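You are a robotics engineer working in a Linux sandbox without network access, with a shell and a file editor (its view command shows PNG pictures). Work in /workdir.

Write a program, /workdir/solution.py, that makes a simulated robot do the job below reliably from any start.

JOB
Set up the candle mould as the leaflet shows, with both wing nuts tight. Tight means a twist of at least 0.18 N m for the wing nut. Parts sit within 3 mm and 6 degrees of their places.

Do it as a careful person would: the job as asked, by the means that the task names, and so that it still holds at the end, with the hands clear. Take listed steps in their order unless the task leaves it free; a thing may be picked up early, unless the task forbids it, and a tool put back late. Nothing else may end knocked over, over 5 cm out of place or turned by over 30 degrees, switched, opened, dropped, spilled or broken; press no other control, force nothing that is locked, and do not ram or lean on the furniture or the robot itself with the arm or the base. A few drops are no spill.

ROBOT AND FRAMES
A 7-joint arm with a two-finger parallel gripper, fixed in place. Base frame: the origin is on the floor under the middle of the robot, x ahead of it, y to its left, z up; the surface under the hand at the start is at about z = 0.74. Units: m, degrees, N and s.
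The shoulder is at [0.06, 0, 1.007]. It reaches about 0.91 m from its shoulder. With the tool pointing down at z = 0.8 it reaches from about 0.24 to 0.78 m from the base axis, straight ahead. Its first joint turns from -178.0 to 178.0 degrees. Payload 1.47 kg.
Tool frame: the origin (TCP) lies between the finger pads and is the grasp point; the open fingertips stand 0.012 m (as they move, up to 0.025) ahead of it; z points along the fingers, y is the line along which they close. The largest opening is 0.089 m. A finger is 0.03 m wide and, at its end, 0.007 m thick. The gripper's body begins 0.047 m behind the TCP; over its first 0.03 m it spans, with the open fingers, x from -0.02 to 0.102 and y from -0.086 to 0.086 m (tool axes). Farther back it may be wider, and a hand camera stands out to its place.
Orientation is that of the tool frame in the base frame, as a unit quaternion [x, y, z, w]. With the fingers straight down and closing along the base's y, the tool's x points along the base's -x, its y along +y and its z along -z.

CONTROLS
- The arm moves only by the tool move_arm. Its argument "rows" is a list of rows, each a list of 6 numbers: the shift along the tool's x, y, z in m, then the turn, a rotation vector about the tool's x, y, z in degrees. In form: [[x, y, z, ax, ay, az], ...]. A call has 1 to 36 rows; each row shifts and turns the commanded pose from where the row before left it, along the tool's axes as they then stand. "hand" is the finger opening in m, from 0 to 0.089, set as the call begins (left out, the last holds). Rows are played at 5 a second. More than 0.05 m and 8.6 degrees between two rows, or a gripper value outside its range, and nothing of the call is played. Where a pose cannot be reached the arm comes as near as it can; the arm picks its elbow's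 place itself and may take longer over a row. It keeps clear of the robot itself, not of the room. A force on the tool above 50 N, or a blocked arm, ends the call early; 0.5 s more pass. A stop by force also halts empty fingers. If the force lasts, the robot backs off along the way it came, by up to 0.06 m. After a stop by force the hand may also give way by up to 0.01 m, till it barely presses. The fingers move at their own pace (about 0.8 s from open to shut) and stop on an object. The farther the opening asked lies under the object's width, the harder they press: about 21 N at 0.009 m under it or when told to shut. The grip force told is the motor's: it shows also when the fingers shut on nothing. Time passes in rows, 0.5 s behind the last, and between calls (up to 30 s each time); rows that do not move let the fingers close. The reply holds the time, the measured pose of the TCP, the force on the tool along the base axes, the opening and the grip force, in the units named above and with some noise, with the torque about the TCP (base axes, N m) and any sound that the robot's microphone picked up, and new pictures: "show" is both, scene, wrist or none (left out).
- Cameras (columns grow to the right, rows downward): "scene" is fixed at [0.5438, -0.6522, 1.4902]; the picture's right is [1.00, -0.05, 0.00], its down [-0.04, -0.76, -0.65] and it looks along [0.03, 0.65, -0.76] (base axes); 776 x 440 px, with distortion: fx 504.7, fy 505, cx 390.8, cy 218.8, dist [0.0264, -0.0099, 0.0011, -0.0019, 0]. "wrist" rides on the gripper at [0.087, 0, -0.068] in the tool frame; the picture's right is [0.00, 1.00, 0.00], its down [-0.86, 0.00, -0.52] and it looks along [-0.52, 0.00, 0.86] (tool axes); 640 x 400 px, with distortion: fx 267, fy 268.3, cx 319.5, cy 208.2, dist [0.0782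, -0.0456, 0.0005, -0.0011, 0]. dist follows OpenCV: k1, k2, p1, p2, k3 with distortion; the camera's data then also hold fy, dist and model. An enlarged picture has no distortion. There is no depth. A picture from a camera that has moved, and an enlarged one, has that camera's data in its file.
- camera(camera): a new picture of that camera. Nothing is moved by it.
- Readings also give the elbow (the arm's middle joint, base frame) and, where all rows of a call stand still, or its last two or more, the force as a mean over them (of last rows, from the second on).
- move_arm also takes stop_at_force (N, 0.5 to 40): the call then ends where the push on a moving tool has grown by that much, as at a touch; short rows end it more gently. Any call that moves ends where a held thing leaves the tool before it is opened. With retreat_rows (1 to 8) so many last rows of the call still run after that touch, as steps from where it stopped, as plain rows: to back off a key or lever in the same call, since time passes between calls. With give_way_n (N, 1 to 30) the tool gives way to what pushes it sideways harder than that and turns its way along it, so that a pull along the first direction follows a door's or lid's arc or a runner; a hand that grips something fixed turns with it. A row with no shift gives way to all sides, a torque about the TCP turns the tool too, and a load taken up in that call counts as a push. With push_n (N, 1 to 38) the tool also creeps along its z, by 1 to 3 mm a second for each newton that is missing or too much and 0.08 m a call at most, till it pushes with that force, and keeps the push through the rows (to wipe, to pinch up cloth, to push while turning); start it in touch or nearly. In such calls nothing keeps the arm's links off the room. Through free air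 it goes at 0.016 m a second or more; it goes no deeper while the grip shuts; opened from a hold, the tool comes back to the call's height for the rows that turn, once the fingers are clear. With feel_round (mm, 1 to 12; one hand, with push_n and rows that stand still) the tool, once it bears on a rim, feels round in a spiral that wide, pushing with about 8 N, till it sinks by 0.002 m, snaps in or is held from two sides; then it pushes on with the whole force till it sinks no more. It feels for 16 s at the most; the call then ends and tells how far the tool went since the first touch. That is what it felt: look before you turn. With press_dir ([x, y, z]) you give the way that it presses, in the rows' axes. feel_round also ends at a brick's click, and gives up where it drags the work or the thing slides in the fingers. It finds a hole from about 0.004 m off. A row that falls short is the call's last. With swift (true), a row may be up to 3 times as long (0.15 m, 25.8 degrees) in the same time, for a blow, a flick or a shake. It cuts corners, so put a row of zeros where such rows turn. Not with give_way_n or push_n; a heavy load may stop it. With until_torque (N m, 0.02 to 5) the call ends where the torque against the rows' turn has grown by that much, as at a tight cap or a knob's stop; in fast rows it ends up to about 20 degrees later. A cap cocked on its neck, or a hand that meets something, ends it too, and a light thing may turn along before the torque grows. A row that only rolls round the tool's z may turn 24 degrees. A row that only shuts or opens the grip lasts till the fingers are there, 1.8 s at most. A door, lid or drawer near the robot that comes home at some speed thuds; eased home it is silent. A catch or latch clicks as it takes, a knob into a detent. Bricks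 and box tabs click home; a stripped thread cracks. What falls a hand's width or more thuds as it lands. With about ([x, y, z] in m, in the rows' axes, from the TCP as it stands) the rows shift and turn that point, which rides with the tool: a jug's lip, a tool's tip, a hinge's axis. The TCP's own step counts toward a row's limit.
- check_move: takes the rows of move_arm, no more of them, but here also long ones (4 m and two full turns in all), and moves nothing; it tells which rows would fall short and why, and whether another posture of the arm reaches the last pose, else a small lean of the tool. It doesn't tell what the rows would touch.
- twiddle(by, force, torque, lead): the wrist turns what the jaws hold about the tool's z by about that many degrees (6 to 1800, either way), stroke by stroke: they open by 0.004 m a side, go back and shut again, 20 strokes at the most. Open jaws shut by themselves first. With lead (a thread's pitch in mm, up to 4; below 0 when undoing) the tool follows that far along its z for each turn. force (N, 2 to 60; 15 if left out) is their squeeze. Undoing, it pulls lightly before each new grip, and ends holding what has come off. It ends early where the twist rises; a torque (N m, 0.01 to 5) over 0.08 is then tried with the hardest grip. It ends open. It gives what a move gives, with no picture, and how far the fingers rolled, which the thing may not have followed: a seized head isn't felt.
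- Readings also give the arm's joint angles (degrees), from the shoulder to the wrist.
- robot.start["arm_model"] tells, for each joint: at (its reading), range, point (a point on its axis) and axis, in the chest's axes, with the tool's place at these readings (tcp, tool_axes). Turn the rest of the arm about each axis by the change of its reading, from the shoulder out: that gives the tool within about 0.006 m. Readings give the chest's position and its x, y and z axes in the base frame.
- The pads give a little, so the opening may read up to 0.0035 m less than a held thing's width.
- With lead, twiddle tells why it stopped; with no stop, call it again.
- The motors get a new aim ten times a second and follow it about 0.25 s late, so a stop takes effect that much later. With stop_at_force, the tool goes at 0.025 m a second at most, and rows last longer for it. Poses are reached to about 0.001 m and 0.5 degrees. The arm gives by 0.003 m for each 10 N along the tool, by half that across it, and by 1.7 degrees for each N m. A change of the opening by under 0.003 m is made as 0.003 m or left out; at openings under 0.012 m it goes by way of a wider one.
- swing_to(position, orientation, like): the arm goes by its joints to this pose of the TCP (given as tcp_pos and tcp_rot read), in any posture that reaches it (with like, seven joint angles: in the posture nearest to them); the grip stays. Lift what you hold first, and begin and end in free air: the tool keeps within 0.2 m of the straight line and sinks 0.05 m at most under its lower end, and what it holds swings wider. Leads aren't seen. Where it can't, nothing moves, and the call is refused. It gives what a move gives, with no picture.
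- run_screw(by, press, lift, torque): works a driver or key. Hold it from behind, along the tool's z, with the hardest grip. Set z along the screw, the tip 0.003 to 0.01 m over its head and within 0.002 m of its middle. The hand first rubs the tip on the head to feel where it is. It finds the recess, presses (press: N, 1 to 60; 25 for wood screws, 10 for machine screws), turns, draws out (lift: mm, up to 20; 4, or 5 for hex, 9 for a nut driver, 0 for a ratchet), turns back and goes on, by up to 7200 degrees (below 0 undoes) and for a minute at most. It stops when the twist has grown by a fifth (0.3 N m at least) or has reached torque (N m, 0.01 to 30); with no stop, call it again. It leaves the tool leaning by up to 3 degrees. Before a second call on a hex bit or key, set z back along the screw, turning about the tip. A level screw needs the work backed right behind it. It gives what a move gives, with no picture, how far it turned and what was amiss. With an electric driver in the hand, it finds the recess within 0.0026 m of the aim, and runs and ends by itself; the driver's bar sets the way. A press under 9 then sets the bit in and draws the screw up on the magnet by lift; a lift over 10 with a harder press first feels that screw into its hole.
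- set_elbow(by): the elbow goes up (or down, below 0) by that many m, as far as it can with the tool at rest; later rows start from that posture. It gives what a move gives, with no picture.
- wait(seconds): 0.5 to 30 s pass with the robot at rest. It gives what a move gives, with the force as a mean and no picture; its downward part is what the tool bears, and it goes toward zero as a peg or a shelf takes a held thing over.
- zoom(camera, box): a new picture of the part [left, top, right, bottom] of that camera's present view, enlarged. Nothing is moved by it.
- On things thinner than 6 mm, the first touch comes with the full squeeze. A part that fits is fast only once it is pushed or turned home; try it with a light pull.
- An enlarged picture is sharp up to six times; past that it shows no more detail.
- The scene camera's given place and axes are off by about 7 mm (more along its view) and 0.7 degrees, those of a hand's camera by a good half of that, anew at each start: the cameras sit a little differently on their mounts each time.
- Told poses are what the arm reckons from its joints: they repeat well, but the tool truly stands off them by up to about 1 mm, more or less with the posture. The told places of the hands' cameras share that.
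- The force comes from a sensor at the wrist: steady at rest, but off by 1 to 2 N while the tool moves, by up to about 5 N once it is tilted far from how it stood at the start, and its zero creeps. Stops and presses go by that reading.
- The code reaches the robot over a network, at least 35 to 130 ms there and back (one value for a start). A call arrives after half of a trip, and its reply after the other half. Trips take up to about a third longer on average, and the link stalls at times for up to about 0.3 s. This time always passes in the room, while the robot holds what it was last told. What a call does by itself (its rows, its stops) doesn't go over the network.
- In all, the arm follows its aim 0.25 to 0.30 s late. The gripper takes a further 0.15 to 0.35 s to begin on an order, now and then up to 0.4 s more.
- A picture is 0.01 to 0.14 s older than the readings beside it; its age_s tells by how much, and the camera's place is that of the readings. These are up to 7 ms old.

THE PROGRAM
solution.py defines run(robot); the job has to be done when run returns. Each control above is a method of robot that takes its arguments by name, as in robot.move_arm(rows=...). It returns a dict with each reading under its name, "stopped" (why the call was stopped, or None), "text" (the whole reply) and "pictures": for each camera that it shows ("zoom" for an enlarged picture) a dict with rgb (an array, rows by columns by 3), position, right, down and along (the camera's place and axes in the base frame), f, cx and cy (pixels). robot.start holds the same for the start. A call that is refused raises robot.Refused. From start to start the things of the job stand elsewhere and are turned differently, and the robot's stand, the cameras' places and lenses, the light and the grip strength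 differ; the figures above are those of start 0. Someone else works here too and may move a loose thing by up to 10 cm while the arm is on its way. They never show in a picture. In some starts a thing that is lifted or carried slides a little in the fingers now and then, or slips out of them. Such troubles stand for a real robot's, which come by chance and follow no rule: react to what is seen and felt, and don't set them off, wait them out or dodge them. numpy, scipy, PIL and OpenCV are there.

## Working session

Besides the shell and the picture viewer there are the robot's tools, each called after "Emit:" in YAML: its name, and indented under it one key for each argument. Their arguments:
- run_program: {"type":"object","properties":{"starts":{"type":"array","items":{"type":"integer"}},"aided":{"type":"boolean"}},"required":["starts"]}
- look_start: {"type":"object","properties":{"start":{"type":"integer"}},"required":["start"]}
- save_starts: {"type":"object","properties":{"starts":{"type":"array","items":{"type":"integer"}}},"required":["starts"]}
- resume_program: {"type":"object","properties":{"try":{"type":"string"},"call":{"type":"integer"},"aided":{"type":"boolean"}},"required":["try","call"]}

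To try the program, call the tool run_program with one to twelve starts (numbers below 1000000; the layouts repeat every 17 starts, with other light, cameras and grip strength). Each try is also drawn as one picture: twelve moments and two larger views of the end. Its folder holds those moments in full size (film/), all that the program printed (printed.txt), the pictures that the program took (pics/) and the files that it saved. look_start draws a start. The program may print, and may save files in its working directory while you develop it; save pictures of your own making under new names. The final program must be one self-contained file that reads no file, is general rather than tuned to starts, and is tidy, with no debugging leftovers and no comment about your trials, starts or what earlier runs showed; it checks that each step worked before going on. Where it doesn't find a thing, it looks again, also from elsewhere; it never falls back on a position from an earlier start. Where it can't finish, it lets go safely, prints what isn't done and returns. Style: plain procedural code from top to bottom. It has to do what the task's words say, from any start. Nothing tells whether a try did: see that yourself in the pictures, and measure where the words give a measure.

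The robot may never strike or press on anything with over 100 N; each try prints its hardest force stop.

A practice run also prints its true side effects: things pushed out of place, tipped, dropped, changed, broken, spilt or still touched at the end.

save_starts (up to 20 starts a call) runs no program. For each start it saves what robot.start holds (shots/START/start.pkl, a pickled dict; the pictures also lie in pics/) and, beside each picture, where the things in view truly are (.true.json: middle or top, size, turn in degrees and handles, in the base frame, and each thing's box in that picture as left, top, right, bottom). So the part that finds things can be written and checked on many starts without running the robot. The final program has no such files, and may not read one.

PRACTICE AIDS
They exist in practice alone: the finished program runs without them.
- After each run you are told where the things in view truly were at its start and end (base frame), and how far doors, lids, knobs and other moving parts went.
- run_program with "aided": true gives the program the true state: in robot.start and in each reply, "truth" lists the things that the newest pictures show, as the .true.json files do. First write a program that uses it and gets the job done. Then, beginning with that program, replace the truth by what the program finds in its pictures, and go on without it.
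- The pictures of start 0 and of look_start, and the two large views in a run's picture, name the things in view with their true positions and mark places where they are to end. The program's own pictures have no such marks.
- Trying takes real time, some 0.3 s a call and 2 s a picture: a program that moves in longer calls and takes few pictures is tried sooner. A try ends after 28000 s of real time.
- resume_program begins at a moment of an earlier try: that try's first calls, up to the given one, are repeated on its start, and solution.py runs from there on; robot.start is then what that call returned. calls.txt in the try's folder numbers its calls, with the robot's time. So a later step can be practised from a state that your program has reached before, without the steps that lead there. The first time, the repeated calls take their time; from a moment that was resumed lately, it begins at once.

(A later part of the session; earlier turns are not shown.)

```bash
cd /workdir && cat src/a_models.py src/b_vision.py
```

```text
"""Sets up the candle mould: seals, wick pins, tubes, bridge, wing nuts.

Poses are 4x4 matrices in the base frame, in metres; model sizes are in millimetres.
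Every thing is found by fitting its model's edges to pictures of the wrist camera.
"""
from itertools import product

import cv2
import numpy as np
from scipy.ndimage import maximum_filter1d
from scipy.spatial.transform import Rotation

inv = np.linalg.inv
norm = np.linalg.norm

TABLE = 0.74
SHOULDER = np.array([0.06, 0.0, 1.007])
SIDES = {'round': 32, 'square': 4, 'six-sided': 6}
SEAT_X = {'round': -68, 'square': 0, 'six-sided': 68}
STUD_X = (-119, 119)
STEPS = ('seal', 'pin', 'tube', 'bridge', 'nut')
NUTS = ('first nut', 'second nut')
LEAN = 60                                # the leaflet's slope
LENS = np.array([0.087, 0.0, -0.068])    # the wrist camera in the tool frame
UP = np.array([0.0, 0.0, 1.0])
HOME = np.array([[1, 0, 0, 0.5], [0, -1, 0, 0], [0, 0, -1, 1.05], [0, 0, 0, 1.0]])
TABLE_TOP = np.array([[0.31, -0.68, TABLE], [0.97, 0.70, TABLE]])
MAP_CELL = 0.004
ON_TABLE = (10, 10, 0.1, 0.1, 0.1, 20)   # a fit's play in mm and degrees
ANYHOW = (10, 10, 10, 10, 10, 20)
VIEWS = ((0, 10), (80, 45), (-80, 45))   # headings and leans from which a lost thing is looked for
SEEN, FOUND, SURE = 0.4, 0.5, 0.65       # a picture's support that confirms a thing, finds it anew, ends all doubt
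PITCH = 0.001                            # the studs' thread
TWIST = 0.48                             # N m to which the nuts are turned

S = {}       # the robot, its last reading, the commanded pose, the camera's correction
THINGS = {}  # name: kind, pose, and whether it is seated on the mould


# ---------------------------------------------------------------- geometry

def shift(x=0.0, y=0.0, z=0.0):
    T = np.eye(4)
    T[:3, 3] = x, y, z
    return T


def turn(x=0.0, y=0.0, z=0.0):
    T = np.eye(4)
    T[:3, :3] = Rotation.from_rotvec([x, y, z], degrees=True).as_matrix()
    return T


def apply(T, P):
    return P @ np.swapaxes(T[..., :3, :3], -1, -2) + (T[:3, 3] if T.ndim == 2 else T[..., None, :3, 3])


def placed(T, p):
    T = T.copy()
    T[:3, 3] = p
    return T


def unit(v):
    return v / np.maximum(norm(v, axis=-1, keepdims=True), 1e-12)


def rotvec(T):
    return Rotation.from_matrix(T[:3, :3]).as_rotvec(degrees=True)


def angle(a, b, axis):
    return np.degrees(np.arctan2((np.cross(a, b) * axis).sum(-1), (a * b).sum(-1)))


def tilt(T):
    return np.degrees(np.arccos(np.clip(T[..., 2, 2], -1, 1)))


def azimuth(p):
    return np.degrees(np.arctan2(p[1] - SHOULDER[1], p[0] - SHOULDER[0]))


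# ---------------------------------------------------------------- models

def lathe(profile, n, x=0):
    """A closed (apothem, height) profile swept round an n-gon: vertices and quads."""
    k = 1 / np.cos(np.pi / n) if n <= 6 else 1.0
    angles = (np.arange(n) + 0.5 * (n == 4)) * 2 * np.pi / n
    V = [[x + k * r * np.cos(a), k * r * np.sin(a), z] for r, z in profile for a in angles]
    m = len(profile)
    F = [[i * n + j, i * n + (j + 1) % n, (i + 1) % m * n + (j + 1) % n, (i + 1) % m * n + j]
         for i in range(m) for j in range(n)]
    return np.array(V), np.array(F)


def ring(inner, outer, low, high, n, x=0):
    return lathe([(inner, low), (outer, low), (outer, high), (inner, high)], n, x)


def box(xs, ys, zs):
    (x0, x1), (y0, y1) = sorted(xs), sorted(ys)
    V = [[x, y, z] for z in sorted(zs) for x, y in ((x0, y0), (x1, y0), (x1, y1), (x0, y1))]
    return np.array(V, float), np.array([[3, 2, 1, 0], [4, 5, 6, 7], [0, 1, 5, 4],
                                         [1, 2, 6, 5], [2, 3, 7, 6], [3, 0, 4, 7]])


def wing(side):
    outline = [(6.3, 2.5), (15.8, 5.4), (19.6, 12), (18.7, 18.7), (13.2, 19.6), (6.1, 8.7)]
    V = [[side * x, side * y, z] for y in (-2.25, 2.25) for x, z in outline]
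    F = [[j, j + 6, (j + 1) % 6 + 6, (j + 1) % 6] for j in range(6)]
    return np.array(V), np.array(F + [[0, 1, 2, 3], [0, 3, 4, 5], [9, 8, 7, 6], [11, 10, 9, 6]])


def hole_mark(radius, z, x):
    return ring(radius, radius + 0.01, z - 0.01, z + 0.01, 16, x)


def mesh(pieces):
    starts = np.cumsum([0] + [len(V) for V, _ in pieces])
    V = np.vstack([V for V, _ in pieces]) / 1000
    F = np.vstack([F + s for (_, F), s in zip(pieces, starts)])
    N = np.cross(V[F[:, 2]] - V[F[:, 0]], V[F[:, 3]] - V[F[:, 1]])
    F, N = F[norm(N, axis=1) > 1e-12], unit(N[norm(N, axis=1) > 1e-12])
    faces_at = {}
    for i, face in enumerate(F.tolist()):
        for a, b in zip(face, face[1:] + face[:1]):
            faces_at.setdefault((min(a, b), max(a, b)), []).append(i)
    E = np.array([[*ends, faces[0], faces[-1]] for ends, faces in faces_at.items()])
    E = E[norm(V[E[:, 0]] - V[E[:, 1]], axis=1) > 1e-4]
    sharp = (N[E[:, 2]] * N[E[:, 3]]).sum(1) < np.cos(np.radians(25))
    return dict(V=V, F=F, N=N, E=E, sharp=sharp, pieces=np.split(V, starts[1:-1]),
                middle=(V.min(0) + V.max(0)) / 2, radius=norm(np.ptp(V, axis=0)) / 2)


def surface(m, gap):
    """Points over a mesh's faces, at most gap apart."""
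    points = []
    for a, b, c, d in m['V'][m['F']]:
        u = np.linspace(0, 1, 2 + int(max(norm(b - a), norm(c - d)) / gap))[:, None, None]
        v = np.linspace(0, 1, 2 + int(max(norm(d - a), norm(c - b)) / gap))[:, None]
        points.append(((a + u * (b - a)) * (1 - v) + (d + u * (c - d)) * v).reshape(-1, 3))
    points = np.vstack(points)
    return points[np.unique(np.round(points * 2 / gap), axis=0, return_index=True)[1]]


def spread(tilts, spins):
    return [turn(x=a) @ turn(z=b) for a in tilts for b in spins]


def model(pieces, rests, period, leans=()):
    """rests: the ways it lies on the table, the usual one first; period: its symmetry in yaw;
    leans: samples of the ways it may lie on other things."""
    m = mesh(pieces)
    m['rests'] = [shift(z=-apply(T, m['V'])[:, 2].min()) @ placed(T, -apply(T, m['middle']) * [1, 1, 0])
                  if i or period == 0 else T for i, T in enumerate(rests)]
    m['leans'] = [placed(T, -apply(T, m['middle'])) for T in leans]
    return dict(m, period=period or 360, fine=surface(m, 0.002), coarse=surface(m, 0.008))


def build_models():
    upright = np.eye(4)
    stud = [(0, 15), (3, 15), (3, 138), (2.4, 139), (0, 139)]
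    shaft = [(0, 15), (2.4, 15), (2.4, 100), (0.75, 106), (0, 106)]
    V, F = box((0, 297), (-210, 210), (-1, 0))
    models = {
        'base': model([box((-134.5, 134.5), (-42, 42), (3, 15))]
                      + [ring(24.4, 27.1, 15, 21.2, SIDES[s], SEAT_X[s]) for s in SIDES]
                      + [lathe(stud, 16, x) for x in STUD_X], [upright], 360),
        'stud': model([lathe([(0, 125), (3, 125), *stud[2:]], 24)], [upright], 10),
        'leaflet': model([(apply(turn(y=-LEAN), V) + [0, 0, 4], F)], [upright], 360),
        'block': model([box((-75, 75), (-22, 22), (0, 16))], [upright], 180),
        'bridge': model([box((-132.8, 132.8), (-10, 10), (0, 14))]
                        + [hole_mark(3.4, z, x) for x in (*STUD_X, *SEAT_X.values()) for z in (0, 14)],
                        [upright, turn(x=90)], 180,
                        [turn(y=a) @ turn(x=b) for a in range(0, 33, 4) for b in range(0, 180, 30)]),
        'pin': model([lathe(shaft, 16), ring(0, 9, 12, 15, 24), ring(0, 2.4, 0, 12, 16)],
                     [turn(y=95.2)], 0, spread(range(0, 121, 8), [0])),
        'nut': model([ring(3.3, 8, 0, 9, 24), wing(1), wing(-1)],
                     [turn(x=90), turn(x=118.5), turn(x=90) @ turn(z=17), turn(x=90) @ turn(z=-17),
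                      upright, turn(x=180)], 0, spread(range(0, 181, 18), range(0, 180, 18)))}
    seal = [(2.75, 0), (23, 0), (23, 16), (19.6, 16), (19.6, 21), (17.6, 25), (4.15, 25), (2.75, 23)]
    for shape, n in SIDES.items():
        period = 360 // n if n <= 6 else 10
        models[shape + ' seal'] = model([lathe(seal, n)], [upright, turn(x=180), turn(x=90)], period,
                                        spread(range(0, 181, 15), range(0, period, 15)))
        models[shape + ' tube'] = model([ring(20.05, 22.95, 0, 80, n)], [upright, turn(x=90)], period,
                                        spread(range(0, 91, 10), range(0, period, 15)))
    return models


MODELS = build_models()


def reach_of_tips(width):
    """How far the fingertips stand ahead of the TCP at this opening."""
    return np.sqrt(0.055 ** 2 - (width / 2 - 0.009) ** 2) - 0.030


def hand_model(width):
    key = 'hand', round(width * 1000)
    if key not in MODELS:
        y, tip = key[1] / 2, 1000 * reach_of_tips(width)
        pieces = [box((-33, 33), (-52, 52), (-150, -60)), box((-26, 26), (-40, 40), (-60, -47)),
                  box((-53, -28), (-17, 17), (-125, -83))]
        for s in (-1, 1):
            pieces += [box((-15, 15), (s * y, s * (y + 7.5)), (tip - 18, tip)),
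                       box((-16, 16), (s * y, s * (y + 14)), (tip - 42, tip - 18)),
                       box((-17, 17), (s * y, s * (y + 23)), (tip - 54, tip - 42)),
                       box((-17, 17), (s * y, s * (y + 34)), (tip - 70, tip - 54)),
                       box((-13, 13), (s * 20, s * (56 + 0.68 * y)), (-100, tip - 61))]
        camera = [box((68, 106), (-19, 19), (-90, -50)), box((30, 80), (-8, 8), (-125, -82)),
                  ring(0, 46, -270, -140, 12)]
        whole = mesh(pieces + camera)
        MODELS[key] = dict(mesh(pieces), corners=whole['V'], coarse=surface(whole, 0.008))
    return MODELS[key]


# ---------------------------------------------------------------- fitting models to pictures

def picture_record(view, tool, riders):
    """A picture made ready for edge work; riders are the meshes and poses of the hand and its load."""
    told = np.eye(4)
    told[:3] = np.array([view['right'], view['down'], view['along'], view['position']]).T
    image = cv2.GaussianBlur(np.log(view['rgb'].astype(np.float32) + 25), (0, 0), 0.9)
    grain = np.median(norm(image[:, 2:] - image[:, :-2], axis=2)) / 2
    return dict(image=image, floor=max(0.005, 2 * grain), tool=tool, mount=inv(tool) @ told,
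                riders=riders, f=view['f'], centre=np.array([view['cx'], view['cy']]))


def camera_pose(pic):
    return pic['tool'] @ S['mount_error'] @ pic['mount']


def project(pic, P):
    Q = apply(inv(camera_pose(pic)), P)
    return Q[..., :2] / np.maximum(Q[..., 2:], 0.01) * pic['f'] + pic['centre']


def hidden(m, eye, P):
    """Which of the points P the mesh hides from the eye, all in the mesh's frame."""
    height = ((eye - m['V'][m['F'][:, 0]]) * m['N']).sum(1)
    corners, rays = m['V'][m['F'][height > 0]] - eye, P - eye
    behind = rays @ m['N'][height > 0].T + height[height > 0] < -1.5e-4
    for i in range(4):
        behind &= rays @ np.cross(corners[:, i], corners[:, (i + 1) % 4]).T <= 1e-14
    return behind.any(1)


def outline(m, eye, gap):
    """Points on the edges of a mesh that the eye sees, gap radians apart, and the edges' directions."""
    V, E = m['V'], m['E']
    front = ((eye - V[m['F'][:, 0]]) * m['N']).sum(1) > 0
    a, b = front[E[:, 2]], front[E[:, 3]]
    E = E[(a != b) | (a & b & m['sharp'])]
    start, step = V[E[:, 0]], V[E[:, 1]] - V[E[:, 0]]
    ends = np.cumsum(norm(unit(start - eye) - unit(start + step - eye), axis=1))
    at = np.arange(gap / 2, ends[-1], gap)
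    i = np.searchsorted(ends, at)
    P = start[i] + step[i] * (1 - (ends[i] - at) / np.diff(ends, prepend=0)[i])[:, None]
    seen = ~hidden(m, eye, P)
    return P[seen], unit(step[i][seen])


def visible_edges(pic, model, pose, covers):
    """The thing's edge points that the picture shows: places, pixels and normals in the picture."""
    eye = camera_pose(pic)[:3, 3]
    P, D = outline(model, apply(inv(pose), eye), 4 / pic['f'])
    P, D = apply(pose, P), D @ pose[:3, :3].T
    u = project(pic, P)
    seen = ((u > 5) & (u < np.array(pic['image'].shape[1::-1]) - 6)).all(1)
    for m, T in pic['riders'] + covers:
        to_middle, rays = apply(T, m['middle']) - eye, unit(P - eye)
        near = seen & (norm(np.cross(rays, to_middle), axis=1) < m['radius'])
        if near.any():
            seen[near] = ~hidden(m, apply(inv(T), eye), apply(inv(T), P[near]))
    return P[seen], u[seen], unit(project(pic, P + 1e-4 * D) - u)[seen, ::-1] * [1, -1]


def nearest_edges(pic, u, normals, reach):
    """Looks along each normal for the picture's edge: its offset in pixels and a weight."""
    k = np.arange(-reach - 2, reach + 3)
    profile = 0
    for aside in (-2, 0, 2):
        xy = (u + aside * normals[:, ::-1] * [1, -1])[:, None] + k[:, None] * normals[:, None]
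        profile = profile + cv2.remap(pic['image'], xy.astype(np.float32), None, cv2.INTER_LINEAR,
                                      borderMode=cv2.BORDER_REPLICATE) / 3
    slope = norm(profile[:, 2:] - profile[:, :-2], axis=2) / 2
    mid, k = slope[:, 1:-1], k[2:-2]
    weight = (mid >= slope[:, :-2]) * (mid > slope[:, 2:]) * mid ** 2 / (mid ** 2 + (2 * pic['floor']) ** 2)
    i, j = np.arange(len(u)), np.argmax(weight * mid ** 0.25 * np.exp(-1.4 * (k / reach) ** 2), axis=1)
    left, top, right = slope[i, j], slope[i, j + 1], slope[i, j + 2]
    between = np.clip(0.5 * (left - right) / np.minimum(left - 2 * top + right, -1e-9), -0.5, 0.5)
    return k[j] + between, weight[i, j]


def twist(step, frame):
    """The motion that shifts by step[:3] mm and turns by step[3:] degrees in the frame."""
    return frame @ shift(*step[:3] / 1000) @ turn(*step[3:]) @ inv(frame)


def covering(*but):
    return [(MODELS[t['kind']], t['pose']) for name, t in THINGS.items()
            if name not in but and t['pose'] is not None]


def fit(pics, kind, pose, play, span, covers, frame=None, mount_play=None):
    """Moves the pose, by about play (mm and degrees, in the frame or about the thing's middle), till the model's
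    edges lie on the pictures' edges, which may be span metres away. With mount_play the camera's mount is fitted too.
    Returns the pose and the share of its visible edges that the pictures bear out."""
    sigma, moved = np.array([*play, *(mount_play or [1e-4] * 6)], float), np.zeros(12)
    for part in (1, 1, 0.6, 0.4, 0.25, 0.15, 0.1, 0.05):
        J, offsets, weights, scales = [], [], [], []
        axes = shift(*apply(pose, MODELS[kind]['middle'])) if frame is None else frame
        for pic in pics:
            P, u, normals = visible_edges(pic, MODELS[kind], pose, covers)
            if len(P) < 5:
                continue
            camera = camera_pose(pic)
            Q = apply(inv(camera), P)
            reach = int(np.clip(span * part * pic['f'] / np.median(Q[:, 2]), 2, 40))
            offset, weight = nearest_edges(pic, u, normals, reach)
            g = np.column_stack([normals, -(normals * Q[:, :2]).sum(1) / Q[:, 2]]) * pic['f'] / Q[:, 2:]
            g = g @ camera[:3, :3].T
            A, B = axes[:3, :3], pic['tool'][:3, :3]
            J.append(np.hstack([g @ A / 1000, np.radians(np.cross(P - axes[:3, 3], g) @ A),
                                -g @ B / 1000, -np.radians(np.cross(P - camera[:3, 3], g) @ B)]))
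            offsets.append(offset)
            weights.append(weight)
            scales.append(np.full(len(P), max(0.7, reach / 4)))
        if not J:
            return pose, 0.0
        J, offsets, weights, scales = map(np.concatenate, (J, offsets, weights, scales))
        step = np.zeros(12)
        for width in (3, 2, 1.5, 1, 1):
            w = 0.1 * weights / scales ** 2 / (1 + ((offsets - J @ step) / scales / width) ** 2)
            step = np.linalg.solve(J.T @ (J * w[:, None]) + np.diag(sigma ** -2),
                                   J.T @ (w * offsets) - moved / sigma ** 2)
        moved += step
        pose = twist(step[:6], axes) @ pose
        if mount_play:
            S['mount_error'] = twist(step[6:], shift(*LENS)) @ S['mount_error']
    return pose, support(pics, kind, pose, covers)[0]


def support(pics, kind, pose, covers):
    """The share of the thing's visible edge points at which the pictures have a like edge, and their number."""
    agree = []
    for pic in pics:
        P, u, normals = visible_edges(pic, MODELS[kind], pose, covers)
        if len(P) >= 5:
            slack = max(1.0, 0.0005 * pic['f'] / norm(P.mean(0) - camera_pose(pic)[:3, 3]))
            offset, weight = nearest_edges(pic, u, normals, int(slack) + 1)
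            at = (u + offset[:, None] * normals)[None].astype(np.float32)
            c, s = cv2.remap(edge_field(pic), at, None, cv2.INTER_LINEAR)[0].T
            along = (c * (normals[:, 0] ** 2 - normals[:, 1] ** 2) + s * 2 * normals.prod(1)) / (np.hypot(c, s) + 1e-9)
            agree.append(weight * (abs(offset) < slack + 0.3) * np.clip(2 * along - 0.7, 0, 1))
    agree = np.concatenate(agree or [[]])
    return agree.sum() / (len(agree) + 10), len(agree)


# ---------------------------------------------------------------- searching for things

def edge_field(pic):
    """The picture's colour gradient with its angle doubled, so that opposite gradients agree."""
    if 'field' not in pic:
        gx, gy = (cv2.Sobel(pic['image'], cv2.CV_32F, *d) / 8 for d in ((1, 0), (0, 1)))
        pic['field'] = np.dstack([(gx * gx - gy * gy).sum(2), 2 * (gx * gy).sum(2)])
    return pic['field']


def unexplained(pic, covers):
    """The picture without the edges of the known things."""
    known = np.zeros(pic['image'].shape[:2], np.uint8)
    for m, T in covers:
        P, u, _ = visible_edges(pic, m, T, covers)
        for distance, pixel in zip(norm(P - camera_pose(pic)[:3, 3], axis=1), u.round().astype(int).tolist()):
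            cv2.circle(known, pixel, int(2.8 + 0.0007 * pic['f'] / distance), 1, -1)
    return dict(pic, field=edge_field(pic) * (1 - known[..., None]))


def edge_rays(pic, covers):
    """Rays to the picture's edges that no known thing explains, and the mask of what is left to see."""
    field = edge_field(pic)
    size = np.sqrt(norm(field, axis=2))
    free = np.zeros(size.shape, np.uint8)
    free[3:-3, 3:-3] = 1
    for m, T in pic['riders'] + covers:
        for piece in m['pieces']:
            hull = cv2.convexHull(np.clip(project(pic, apply(T, piece)), -1e4, 1e4).astype(np.int32))
            cv2.fillConvexPoly(free, hull, 0)
            cv2.polylines(free, [hull], True, 0, 4)
    y, x = np.nonzero(free * (size > pic['floor']))
    angle = np.arctan2(field[y, x, 1], field[y, x, 0]) / 2
    dx, dy = np.round(np.cos(angle)).astype(int), np.round(np.sin(angle)).astype(int)
    ridge = (size[y, x] >= size[y + dy, x + dx]) & (size[y, x] > size[y - dy, x - dx])
    x, y, angle = x[ridge], y[ridge], angle[ridge]
    camera = camera_pose(pic)
    rays = [np.column_stack([(np.column_stack(u) - pic['centre']) / pic['f'], np.ones(len(x))]) @ camera[:3, :3].T
            for u in ((x, y), (x - np.sin(angle), y + np.cos(angle)))]
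    weight = size[y, x] ** 2 / (size[y, x] ** 2 + (2.5 * pic['floor']) ** 2)
    ok = rays[0][:, 2] < -0.3
    return dict(pic=pic, free=free, eye=camera[:3, 3], weight=weight[ok], rays=[r[ok] / r[ok, 2:] for r in rays])


def from_above(pic, image, corner, shape, cell, z):
    """An image of the picture's size, laid onto a grid at the level z."""
    lens = np.array([[pic['f'], 0, pic['centre'][0]], [0, pic['f'], pic['centre'][1]], [0, 0, 1]])
    grid = np.array([[0, cell, corner[0]], [cell, 0, corner[1]], [0, 0, z], [0, 0, 1]])
    return cv2.warpPerspective(image, lens @ inv(camera_pose(pic))[:3] @ grid, shape[::-1],
                               flags=cv2.WARP_INVERSE_MAP | cv2.INTER_LINEAR)


def edge_layer(views, corner, shape, cell, z):
    """The views' edges laid onto the level z: per cell, the mean of their doubled directions."""
    total, seen = np.zeros((*shape, 2), np.float32), np.zeros(shape, np.float32)
    for view in views:
        a, b = (view['eye'][:2] + r[:, :2] * (z - view['eye'][2]) for r in view['rays'])
        i, d = np.round((a - corner) / cell).astype(int), (b - a) @ [1, 1j]
        ok = ((i >= 0) & (i < shape)).all(1)
        vote = (view['weight'] * d * d / abs(d) / cell)[ok]
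        layer = np.dstack([np.bincount(i[ok] @ [shape[1], 1], v, shape[0] * shape[1]).reshape(shape)
                           for v in (vote.real, vote.imag)]).astype(np.float32)
        layer = cv2.GaussianBlur(layer, (0, 0), 1.0) * 3.5
        free = from_above(view['pic'], view['free'], corner, shape, cell, z)
        total += layer * (free / np.maximum(1, norm(layer, axis=2)))[..., None]
        seen += free
    return np.moveaxis(total / (seen + 0.7)[..., None], 2, 0).copy()


def top_views(m, rests, cell):
    """The model's edges as seen from above, for each rest and yaw: the pose, edge points and directions in twelfths."""
    for rest in rests:
        P, D = outline(m, apply(inv(rest), np.array([0.0007, 0.0011, 10])), max(0.002, m['radius'] / 14) / 10)
        P, D = apply(rest, P), D @ rest[:3, :3].T
        P, heading = P[P[:, 2] < 0.1], np.degrees(np.arctan2(D[:, 1], D[:, 0]))[P[:, 2] < 0.1]
        period = m['period'] if abs(rest[2, 2]) > 0.999 else 360
        step = min(15, np.degrees(2 * cell / norm(P[:, :2], axis=1).max()))
        for yaw in np.linspace(0, period, int(np.ceil(period / step)), endpoint=False):
            yield turn(z=yaw) @ rest, apply(turn(z=yaw), P), np.round((heading + yaw) / 15).astype(int) % 12


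def likely_poses(pics, kind, rests, low, high, cell, covers, count):
    """Slides the model's top views through the box from low to high; returns a spread of the best poses."""
    m, step = MODELS[kind], np.array([cell, cell, 2 * cell])
    templates = [(pose, np.round(P / step).astype(int), D) for pose, P, D in top_views(m, rests, cell)]
    cells = np.vstack([t[1] for t in templates])
    first, size = cells.min(0), np.maximum(1, np.ceil((np.array(high) - low) / step)).astype(int)
    corner, shape = low + first * step, tuple(int(n) for n in size + np.ptp(cells, axis=0))
    views, doubled = [edge_rays(pic, covers) for pic in pics], np.radians(30 * np.arange(12))
    match = np.zeros((12, shape[2], *shape[:2]), np.int16)
    for k in np.unique(np.unique(cells[:, 2] - first[2])[:, None] + np.arange(size[2])):
        layer = edge_layer(views, corner[:2], shape[:2], cell, corner[2] + k * step[2])
        match[:, k] = 64 * np.tensordot(np.float32([np.cos(doubled), np.sin(doubled)]).T, layer, 1)
    poses, scores, apart = [], [], max(2, int(0.01 / cell))
    for pose, cells, directions in templates:
        score = np.zeros(size[[2, 0, 1]], np.int16)
        for (i, j, k), d in zip((cells - first).tolist(), directions.tolist()):
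            score += match[d, k:k + size[2], i:i + size[0], j:j + size[1]]
        for _ in range(3):
            k, i, j = np.unravel_index(np.argmax(score), score.shape)
            poses.append(placed(pose, pose[:3, 3] + low + step * (i, j, k)))
            scores.append(max(1, score[k, i, j]) / len(cells))
            score[:, max(0, i - apart):i + apart + 1, max(0, j - apart):j + apart + 1] = 0
    marks = apply(np.array(poses), np.vstack([m['middle'], m['V'].min(0), m['V'].max(0)]))
    found, scores = [], np.array(scores)
    for _ in range(count):
        best = np.argmax(scores)
        found.append(poses[best])
        distance = norm(marks - marks[best], axis=2)
        scores *= np.where(distance[:, 0] < 0.012, 0.8, 1) * (distance.max(1) > 3 * cell)
    return found


def blobs(pics, low, high, covers, count):
    """Places on the table where edges of all directions crowd together, as on a small unknown thing."""
    cell = 0.002
    shape = tuple(int(n) for n in (np.array(high) - low)[:2] / cell)
    total, seen = np.zeros(shape, np.float32), np.zeros(shape, np.float32)
    for pic in pics:
        free, image = (from_above(pic, a, low, shape, cell, S['table'] + 0.008)
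                       for a in (edge_rays(pic, covers)['free'], pic['image']))
        gx, gy = (cv2.Sobel(image, cv2.CV_32F, *d) / 8 for d in ((1, 0), (0, 1)))
        z = ((gx + 1j * gy) ** 2).sum(2)
        z *= cv2.erode(free, np.ones((3, 3))) / (abs(z) + 0.03 ** 2)
        size, c, s, share = (cv2.GaussianBlur(a.astype(np.float32), (0, 0), 4) for a in (abs(z), z.real, z.imag, free))
        total += size - np.hypot(c, s)
        seen += share
    score = total / (seen + 0.7)
    score -= 1.5 * cv2.GaussianBlur(score, (0, 0), 20)
    places = []
    for _ in range(count):
        i, j = np.unravel_index(np.argmax(score), shape)
        places.append(np.array([low[0] + i * cell, low[1] + j * cell, S['table']]))
        score[max(0, i - 14):i + 15, max(0, j - 14):j + 15] = -1
    return places
```

```bash
cd /workdir && cat src/c_motion.py src/d_plan.py
```

```text
# ---------------------------------------------------------------- the arm's posture and room

def posture(T):
    """The arm with its elbow up at the tool poses T: its stretch, its last three joints, elbow and wrist."""
    x, z, tcp = T[..., :3, 0], T[..., :3, 2], T[..., :3, 3] - SHOULDER
    offset = unit(np.cross(z, np.cross(UP, tcp)))
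    for _ in range(6):
        wrist = tcp - 0.247 * z - 0.076 * offset
        stretch, out = norm(wrist, axis=-1, keepdims=True), unit(wrist)
        side = unit(np.cross(UP, out))
        along = np.minimum((0.2977 ** 2 - 0.3512 ** 2 + stretch ** 2) / (2 * stretch), 0.2977)
        elbow = along * out + np.sqrt(np.maximum(0.2977 ** 2 - along ** 2, 0)) * np.cross(out, side)
        forearm = unit(unit(wrist - elbow) + 0.226 * np.cross(side, unit(wrist - elbow)))
        hinge = unit(np.cross(forearm, z))
        settled = (offset * np.cross(z, hinge)).sum(-1)
        offset = unit(offset + 2 * np.cross(z, hinge))
    return dict(stretch=stretch[..., 0], swivel=angle(side, hinge, forearm), bend=settled * angle(forearm, z, hinge),
                roll=angle(offset, x, z), elbow=elbow + SHOULDER, wrist=wrist + SHOULDER)


def strain(T):
    """How awkward the tool poses are for the arm; 100 or more where it cannot take them."""
    arm = posture(T)
    shares = [(arm['stretch'] - 0.58) / 0.065, (0.33 - arm['stretch']) / 0.1, abs(arm['swivel']) / 125,
              (35 - arm['bend'] + np.minimum(abs(arm['swivel']), 45) / 6) / 29, abs(arm['roll']) / 160]
    return sum(np.maximum(share, 0) ** 4 + 100 * (share > 1) for share in shares)


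def height_map(margin, *but):
    """The tops of all things over a grid on the table, widened by margin."""
    heights = np.zeros((360, 500), np.float32)
    for m, pose in covering(*but):
        P = apply(pose, m['fine'])
        np.maximum.at(heights, map_cells(P), P[:, 2])
    size = 2 * round(margin / MAP_CELL) + 1
    return cv2.dilate(heights, cv2.getStructuringElement(cv2.MORPH_ELLIPSE, (size, size)))


def map_cells(P):
    return (np.clip(P[..., 0] / MAP_CELL, 0, 359).astype(int),
            np.clip(P[..., 1] / MAP_CELL + 250, 0, 499).astype(int))


def body_points(T, width, load=()):
    """Points on the hand, on its load (given in the tool frame) and under the forearm, for each pose."""
    arm = posture(T)
    spine = [arm['wrist'] + t * (arm['elbow'] - arm['wrist']) for t in np.arange(0, 0.7, 0.07)]
    spine += [arm['wrist'] + t * (T[:, :3, 3] - 0.247 * T[:, :3, 2] - arm['wrist']) for t in (0.33, 0.67, 1)]
    under = [(x, y, -np.sqrt(0.058 ** 2 - x * x - y * y)) for x in np.arange(-4, 5) * 0.0125
             for y in np.arange(-4, 5) * 0.0125 if np.hypot(x, y) < 0.058]
    forearm = (np.stack(spine, 1)[:, :, None] + under).reshape(len(T), -1, 3)
    return np.hstack([apply(T, np.vstack([hand_model(width)['coarse'], *load])), forearm])


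def crowding(P, maps):
    """How near each set of points comes to the things; 100 or more where it would touch one."""
    cells, cost = map_cells(P), 0
    for heights, above, weight in zip(maps, (-0.0007, 0.005, 0.012), (100, 1.5, 0.5)):
        count = (P[..., 2] < heights[cells] + above).sum(-1)
        cost = cost + weight * count ** 0.25
    return cost


def room(*but):
    return [height_map(margin, *but) for margin in (0.004, 0.008, 0.02)]


# ---------------------------------------------------------------- moving

def keep(reply):
    S['reply'], S['width'] = reply, reply['gripper_width']
    S['tool'] = shift(*reply['tcp_pos']) @ turn(*Rotation.from_quat(reply['tcp_rot']).as_rotvec(degrees=True))


def follow(path, **options):
    """Moves the tool through the poses; returns why it stopped early, or None."""
    for first in range(0, len(path), 36):
        poses = [S['aim'], *path[first:first + 36]]
        steps = [inv(a) @ b for a, b in zip(poses, poses[1:])]
        keep(S['robot'].move_arm(rows=[[*T[:3, 3].tolist(), *rotvec(T).tolist()] for T in steps], **options))
        stop = S['reply']['stopped'] or next((key for key in S['reply'] if 'out of reach' in key), None)
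        S['aim'] = S['tool'] if stop else poses[-1]
        if stop:
            return stop
    return None


def line(start, goal, step=0.03, degrees=7.0):
    spin = rotvec(inv(start) @ goal)
    way = goal[:3, 3] - start[:3, 3]
    count = int(max(1, np.ceil(norm(way) / step), np.ceil(norm(spin) / degrees)))
    return [placed(start @ turn(*spin * t), start[:3, 3] + way * t) for t in np.arange(1, count + 1) / count]


def glide(path, **options):
    """Moves through free air and comes to rest; the reading then trims the commanded pose's estimate."""
    stop = follow([*path, path[-1]], **options)
    check_grip()
    if stop:
        if 'out of reach' in stop:
            unwind()
        raise RuntimeError('the arm was stopped on its way: ' + stop)
    error = inv(S['aim']) @ S['tool']
    gain = 0.15 if norm(error[:3, 3]) < 0.002 and norm(rotvec(error)) < 1.5 else 1.0
    S['aim'] = S['aim'] @ shift(*gain * error[:3, 3]) @ turn(*gain * rotvec(error))


def swing_home():
    keep(S['robot'].swing_to(position=HOME[:3, 3].tolist(), orientation=[1, 0, 0, 0], like=[0, 0, 0, 100, 0, 78, 0]))
    S['aim'] = S['tool']


def unwind():
    """Lifts the hand clear, rolling it off its joint's end, and gives the arm its plain posture again."""
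    roll = S['reply']['joint angles'][6]
    high = placed(S['aim'] @ turn(z=-roll / 4 * (abs(roll) > 165)), [*S['aim'][:2, 3], HOME[2, 3]])
    follow(within_reach(np.array(line(S['aim'], high))))
    swing_home()


def sink(depth, force, step=0.002):
    """Lowers the tool by depth at most, till it pushes with that force; tells whether it met something."""
    start = S['aim']
    stop = follow(line(start, shift(z=-depth) @ start, step), stop_at_force=force)
    if stop and norm(S['tool'][:2, 3] - start[:2, 3]) < 0.003:
        S['aim'] = placed(start, [*start[:2, 3], S['tool'][2, 3]])
    return bool(stop)


def rise(height, step=0.02, **options):
    glide(within_reach(np.array(line(S['aim'], shift(z=height) @ S['aim'], step))), **options)


def set_hand(width):
    follow([S['aim']] * 2, hand=float(width))


def check_grip():
    """Raises if the thing in the hand has left it."""
    if S['held'] and S['width'] < S['held']['grip']['shut'] + 0.0012:
        name = S['held']['name']
        THINGS[name]['last'], S['held'] = S['tool'] @ S['held']['pose'], None
        raise RuntimeError(f'the {name} slipped out of the fingers')


def within_reach(path):
    """Draws those poses toward the shoulder for which the arm is too short."""
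    for _ in range(3):
        excess = np.maximum(posture(path)['stretch'] - 0.6455, 0)
        path[:, :2, 3] -= excess[:, None] * unit(path[:, :2, 3] - SHOULDER[:2])
    return path


def polar(T):
    """A tool pose as azimuth, radius and height about the shoulder, its lean there, and its roll."""
    heading = azimuth(T[:3, 3])
    local = turn(z=-heading) @ T
    lean = unit(np.cross(-UP, local[:3, 2])) * tilt(local @ turn(x=180))
    roll = rotvec(inv(turn(*lean) @ turn(x=180)) @ local)[2]
    return np.array([heading, norm(T[:2, 3] - SHOULDER[:2]), T[2, 3], *lean[:2], roll])


def from_polar(heading, radius, height, lean_x, lean_y, roll):
    return (shift(*SHOULDER[:2], height) @ turn(z=heading) @ shift(x=radius) @ turn(lean_x, lean_y)
            @ turn(x=180) @ turn(z=roll))


def sweep(a, b, lane=()):
    """Tool poses round the shoulder from one polar pose to another, by way of the lane's corners."""
    corners = np.array([a[:2], *lane, b[:2]])
    legs = norm(np.diff(corners, axis=0) * [np.radians(corners[:, 1].max()), 1], axis=1)
    along, change = np.cumsum([0, *legs + 1e-6]), b - a
    spin = norm([*change[3:5], abs(change[5]) + abs(change[0])])
    t = np.linspace(0, 1, 1 + int(np.ceil(max(along[-1] / 0.035, spin / 7.5))))
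    poses = a + t[:, None] * change
    poses[:, :2] = np.column_stack([np.interp(t * along[-1], along, c) for c in corners.T])
    path = within_reach(np.array([from_polar(*pose) for pose in poses]))
    return path @ np.array([turn(z=np.clip(roll, -159, 159) - roll) for roll in posture(path)['roll']])


def track(goal, load, heights):
    """The way to the goal as seen from above: it rolls the way that the last joint allows,
    and takes a load round other things rather than over them."""
    a, ends = polar(S['aim']), [polar(goal) + [0, 0, 0, 0, 0, winding] for winding in (0, 360, -360)]
    b = min(ends, key=lambda b: ((abs(np.diff(posture(sweep(a, b))['roll'])) > 180).sum(), abs(b[5] - a[5])))
    if not load:
        return sweep(a, b)
    paths = [sweep(a, b)] + [sweep(a, b, [(heading, radius), (b[0], radius)])
                             for heading in np.linspace(a[0], b[0], 3) for radius in np.arange(0.33, 0.8, 0.04)]
    over = [(heights[map_cells(apply(path[1:], load[0]))] > 0).mean(1) ** 0.5 for path in paths]
    return paths[np.argmin([norm(np.diff(path[:, :3, 3], axis=0), axis=1) @ (1 + 5 * share) + 0.003 * strain(path).sum()
                            for path, share in zip(paths, over)])]


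def route(goal, width):
    """The way up, and the way on over all things and down to the goal. A load is lifted no sooner than need be."""
    held, start = S['held'], S['aim']
    load = [apply(held['pose'], MODELS[THINGS[held['name']]['kind']]['coarse'])] if held else []
    heights = height_map(0.024)
    path = track(goal, load, heights)
    straight = path[:, 2, 3].copy()
    path[:, 2, 3] = straight.min()
    for _ in range(3):
        P = body_points(within_reach(path), width, load)
        lack = (np.maximum(heights[map_cells(P)], S['table']) + 0.02 - P[..., 2]).max(1)
        path[:, 2, 3] = np.minimum(path[:, 2, 3] + np.maximum(lack, 0), max(1.15, start[2, 3]))
    level = maximum_filter1d(path[:, 2, 3], 3)
    if held:
        level[[0, -1]] = np.maximum(level[[0, -1]], straight[[0, -1]])
        path[:, 2, 3] = np.minimum(np.maximum.accumulate(level), np.maximum.accumulate(level[::-1])[::-1])
    else:
        path[:, 2, 3] = np.maximum(straight, level.max())
    poses = [placed(start, [*start[:2, 3], path[0, 2, 3]]), *path[1:-1], placed(goal, [*goal[:2, 3], path[-1, 2, 3]]), goal]
    onward = [T for a, b in zip(poses, poses[1:]) if abs(a - b).max() > 1e-6 for T in line(a, b, 0.04, 8.2)]
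    return within_reach(np.array(line(start, poses[0]))), within_reach(np.array(onward or [goal]))


def travel(goal, hand=None):
    """Takes the tool to the goal; the opening changes and the elbow is raised once the hand is clear."""
    up, onward = route(goal, max(S['width'], hand or 0))
    sag = posture(S['aim'])['elbow'][2] - S['reply']['elbow'][2]
    if sag < 0.012 and (hand is None or abs(hand - S['width']) < 0.003):
        glide([*up, *onward])
        return
    if norm(up[-1][:3, 3] - S['aim'][:3, 3]) > 0.001:
        glide(up)
    if sag >= 0.012:
        keep(S['robot'].set_elbow(by=float(sag) + 0.01))
    glide([*onward, *[goal] * (5 - len(onward))], **({} if hand is None else dict(hand=hand)))


# ---------------------------------------------------------------- choosing grips

def grip(point, heading, pitch, width, depth, aside=0, skew=0, cost=0.0, use='move'):
    """A grip in the thing's frame: the point lies depth behind the fingertips and aside of the pads' middle.
    With a final grip the thing can be put into its place; the others serve to move or turn it first."""
    pose = (shift(*np.array(point) / 1000) @ turn(z=heading) @ turn(y=pitch) @ turn(x=180 + skew)
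            @ shift(-aside / 1000, 0, depth / 1000 - reach_of_tips(width / 1000)))
    margin = 7 if use == 'spare' else 10.5 if width == 40 else 16
    return dict(pose=pose, width=width / 1000, open=min(88.5, width + margin) / 1000,
                shut=0.0 if use == 'spare' else max(0, width - 12) / 1000, skew=skew, cost=cost, use=use)


def prism_grips(kind):
    n, grips = SIDES[kind.split()[0]], []
    for heading in range(0, 360, 180 // n if n <= 6 else 15):
        corners = n <= 6 and heading % (360 // n) != 0
        width = 46 / np.cos(np.pi / n) if corners else 46
        if 'tube' in kind:
            grips += [grip((0, 0, 72), heading, pitch, width, depth, cost=3 * corners + (22 - depth) / 8,
                           use='final' if not corners and abs(pitch) <= 20 and depth > 6 else 'move')
                      for pitch, depth in product([*range(-60, 61, 5), *range(-130, 131, 20)], (22, 14, 6))]
            continue
        grips += [grip((0, 0, 10.5), heading, pitch, width, depth, aside,
                       cost=3 * corners + abs(aside) / 16 + (14 - depth) / 10)
                  for pitch in range(-180, 180, 10) for depth, aside in ((14, 0), (6, 0), (5, 7), (5, -7))]
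        for pitch, aside in product((-10, -5, 0, 5, 10), (-9, -5, 0, 5, 9)):
            lean = np.sin(np.radians(pitch))
            if not corners and (n <= 6 or abs(aside) < 9):
                grips.append(grip((0, 0, 13), heading, pitch, width, 10.3 - 15 * abs(lean) + aside * lean, aside,
                                  cost=abs(pitch) / 10 + abs(aside) / 9, use='final'))
    return grips


def grips_for(kind):
    if kind == 'bridge':
        return [grip((x, 0, 8 + abs(skew) / 5), heading, pitch, 20, 5 - abs(skew) / 8, 8 * np.sign(pitch), skew,
                     cost=abs(x) / 40 + abs(skew) / 7, use='final' if x == pitch == skew == 0 else 'move')
                for x, heading, pitch, skew in product((0, -35, 35), (0, 180), range(-30, 31, 10),
                                                       (0, -5, 5, -10, 10, -15, 15))]
    if kind == 'pin':
        return ([grip((0, 0, 82), heading, pitch, 4.8, 16, cost=abs(pitch) / 20, use='final')
                 for heading, pitch in product(range(0, 360, 15), range(-45, 21, 5))]
                + [grip((0, 0, z), heading, side * pitch, 4.8, 3.5, cost=abs(pitch - 90) / 12 + abs(z - 62) / 25,
                        use='final' if side < 0 and z > 50 else 'move')
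                   for z, heading, side, pitch in product((35, 62, 80), range(0, 360, 15), (-1, 1),
                                                          (50, 60, 70, 80, 85, 90, 100, 115))])
    if kind == 'nut':
        grips = [grip((0, 0, 12), heading, side * pitch, 40, 5, -side * aside, cost=cost + 2 * (side > 0), use='final')
                 for heading, side in product((-90, 90), (-1, 1))
                 for pitch, aside, cost in ((0, 0, 0), (20, 0, 1), (60, 8, 1), (70, 6, 0), (80, 9, 0.5), (87, 7, 1))]
        return grips + [grip((0, 0, 12), heading, side * (90 + lean), 40, 5.5 - abs(lean) / 40,
                             side * np.clip(lean * 0.6, -9, 9), skew, cost=abs(skew) / 3)
                        for heading, side, lean, skew in product((-90, 90), (-1, 1), range(-40, 51, 10),
                                                                 (0, -4, 4, -8, 8))]
    return prism_grips(kind)


def spare_grips(name):
    """Level pinches on any part of a thing that lies awkwardly, in the base frame.
    A pinch is good if the pads meet the thing opposite each other, well inside their edges and near its middle."""
    m, grips = MODELS[THINGS[name]['kind']], []
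    P = 1000 * apply(THINGS[name]['pose'], m['fine'][::1 + len(m['fine']) // 3000])
    middle, step = P.mean(0), 180 * m['radius']
    x, y = np.linalg.svd(P[:, :2] - middle[:2], full_matrices=False)[2][0]
    for heading, pitch in product(np.degrees(np.arctan2(y, x)) + np.arange(0, 360, 15), range(-50, 51, 10)):
        axes = turn(z=heading) @ turn(y=pitch)
        Q = apply(inv(axes), P - middle)
        for along in np.arange(Q[:, 0].min() - 8, Q[:, 0].max() + 8, step):
            strip = Q[abs(Q[:, 0] - along) < 15]
            for tip in strip[:, 2].max() - np.array([6, 9, 12, 16, 22]):
                part = strip[strip[:, 2] > tip]
                low, high = part[:, 1].min(), part[:, 1].max()
                touch = np.array([part[part[:, 1] < low + 1].mean(0), part[part[:, 1] > high - 1].mean(0)])
                askew = np.ptp(touch, axis=0) @ [1, 0, 2]
                hold = min(15 - abs(touch[:, 0] - along).max(), touch[:, 2].min() - tip)
                if 3 < high - low < 78 and askew < 26 and hold > 2:
                    grips.append(grip(middle + apply(axes, np.array([along, (low + high) / 2, tip])), heading, pitch,
                                      3 * np.ceil((high - low) / 3), 0, use='spare',
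                                      cost=askew / 5 + abs(touch[:, 0].mean()) / 20 + 12 / hold))
    return grips


def lowest(tools, grip):
    """The height of the open or shut hand's lowest point; its body counts with a margin."""
    corners = np.vstack([hand_model(grip[state])['corners'] for state in ('width', 'open')])
    return (apply(tools, corners)[..., 2] - 0.1 * np.maximum(0, -corners[:, 2])).min(-1)


def floor_of(name):
    return max(S['table'], corners_of(name)[:, 2].min() - 0.0005)


def pick_options(name, maps, spare=False):
    """The usable grips on the thing where it is, the easiest first.
    A nut that has rolled onto one wing is taken with level fingers, which must reach down to that wing."""
    kind, pose, misses = (THINGS[name][key] for key in ('kind', 'pose', 'misses'))
    if 'grips' not in MODELS[kind]:
        MODELS[kind]['grips'] = grips_for(kind)
    rolled = np.degrees(np.arctan(pose[2, 0] / pose[2, 1])) if kind == 'nut' and abs(pose[2, 1]) > 0.8 else 0
    frame, family = shift(z=-abs(rolled) / 8000) @ pose @ turn(z=-0.96 * rolled), MODELS[kind]['grips']
    if spare:
        frame, family = np.eye(4), spare_grips(name)
    options = []
    for alike in {(g['width'], g['use']) for g in family}:
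        grips = [g for g in family if (g['width'], g['use']) == alike]
        tools = frame @ np.array([g['pose'] for g in grips])
        lift = np.maximum(0, floor_of(name) + (0 if kind in ('nut', 'pin') else 0.0015) - lowest(tools, grips[0]))
        tools[:, 2, 3] += lift
        lean = 180 - tilt(tools)
        cost = (np.array([g['cost'] for g in grips]) + strain(tools) + (lean / 35) ** 2
                + (800 + 250 * abs(rolled)) * lift + misses * np.random.default_rng(misses).random(len(grips))
                + 100 * ((lean > 62) | (lift > 0.003) | (abs(tools[:, 2, 1]) > 0.45)))
        order, usable = np.argsort(cost)[:(cost < 100).sum()], []
        while len(order) and len(usable) < 6:
            some, order = order[:150], order[150:]
            cost[some] += crowding(body_points(tools[some], grips[0]['open']), maps)
            usable += [dict(grips[i], pose=inv(pose) @ tools[i], cost=cost[i]) for i in some if cost[i] < 100]
        options += usable
    return sorted(options, key=lambda g: g['cost'])


def plan_insertion(name, options, maps):
    """The easiest final grip, with the way round that the thing is to sit."""
    thing, plans = THINGS[name], []
    period = {'pin': 15, 'nut': 15}.get(thing['kind'], MODELS[thing['kind']]['period'])
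    seats = np.array([thing['at'] @ turn(z=yaw) for yaw in range(0, 360, period)])
    for option in [g for g in options if g['use'] == 'final']:
        if any(plan['total'] <= option['cost'] for plan in plans):
            break
        tools = thing['short'] @ THINGS[thing['onto']]['pose'] @ seats @ option['pose']
        cost = strain(tools) + crowding(body_points(tools, option['open']), maps)
        if cost.min() < 100:
            plans.append(dict(option, seat=seats[np.argmin(cost)], total=option['cost'] + cost.min()))
    return min(plans, key=lambda plan: plan['total'], default=None)


def free_spots(name):
    """A few clear places on the table within easy reach."""
    clear = cv2.distanceTransform((height_map(0, name) == 0).astype(np.uint8), cv2.DIST_L2, 5) * MAP_CELL
    P = np.array([apply(turn(z=heading), np.array([radius, 0, 0])) + [*SHOULDER[:2], S['table']]
                  for heading, radius in product(range(-48, 49, 6), (0.36, 0.41, 0.46, 0.51, 0.56, 0.61))])
    P = P[P[:, 0] > 0.38]
    score = (np.minimum(clear[map_cells(P)], 0.15) - 0.05 * norm(P - THINGS[name]['last'][:3, 3], axis=1)
             - 0.2 * abs(norm(P[:, :2] - SHOULDER[:2], axis=1) - 0.48))
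    return P[np.argsort(-score)[:4]]


def ways_to_lie(name, option):
    """Turns in which the thing may be set down with this grip, each with a cost. From a spare grip it is set down
    as it lay; only a bridge on its side is tipped till it falls flat."""
    kind, tool = THINGS[name]['kind'], option['pose']
    if option['use'] == 'spare':
        pose = THINGS[name]['last']
        return [(pose @ turn(x=tip), 0) for tip in ((-50, 50) if kind == 'bridge' and abs(pose[2, 2]) < 0.6 else (0,))]
    lies = {'pin': {95.2: 0, -95.2: 0}, 'nut': {90: 0, -90: 0}, 'bridge': {0: 0}}.get(kind, {0: 0, 90: 8, -90: 8})
    level = turn(z=angle(tool[:3, 1] * [1, 1, 0], np.array([0, -1, 0]), UP))
    return [(turn(y=pitch) @ level, cost) for pitch, cost in lies.items()]


def plan_move(name, options, maps):
    """The easiest way to set the thing down at a free spot, so that it is easier to take from there."""
    m, spots, ways, plans = MODELS[THINGS[name]['kind']], free_spots(name), [], []
    for option in options:
        for rest, cost in ways_to_lie(name, option):
            rest = placed(rest, (0, 0, 0))
            rest = placed(rest, [*-apply(rest, m['middle'])[:2], -apply(rest, m['V'])[:, 2].min()])
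            tool = rest @ option['pose']
            if option['use'] == 'spare':
                rest[2, 3] -= min(0, lowest(tool, option))
            if tilt(tool) > 118 and lowest(rest @ option['pose'], option) > -0.001:
                ways.append((option['cost'] + cost + ((180 - tilt(tool)) / 35) ** 2, option, rest))
    for cost, option, rest in sorted(ways, key=lambda way: way[0])[:12]:
        poses = np.array([shift(*p) @ turn(z=azimuth(p) + yaw) @ rest for p in spots for yaw in range(0, 360, 30)])
        tools, load = poses @ option['pose'], [apply(inv(option['pose']), m['coarse'])]
        cost = (cost + strain(tools) + crowding(body_points(tools, option['open'], load), maps)
                + 2 * abs((poses[:, :2, 2] * unit(poses[:, :2, 3] - SHOULDER[:2])).sum(1))
                + np.repeat(np.arange(len(spots)), 12) * 0.1)
        if cost.min() < 100:
            plans.append(dict(option, spot=poses[np.argmin(cost)], total=cost.min()))
    return min(plans, key=lambda plan: plan['total'], default=None)


def plan_for(name):
    """Straight into its place if that is easy, else to a free spot first; None if neither will do.
    A spare grip is for when the usual ones do not reach it or keep missing it."""
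    maps, thing = room(name), THINGS[name]
    options = pick_options(name, maps)
    plan = plan_insertion(name, options, maps)
    patience = 20 if thing['on'] or thing['moved'] else 8 if name in NUTS else 4
    if not plan or plan['cost'] > options[0]['cost'] + patience:
        plan = plan_move(name, options, maps) or plan
    if not plan or thing['misses'] % 4 == 3:
        plan = plan_move(name, pick_options(name, maps, spare=True), maps) or plan
    return plan
```

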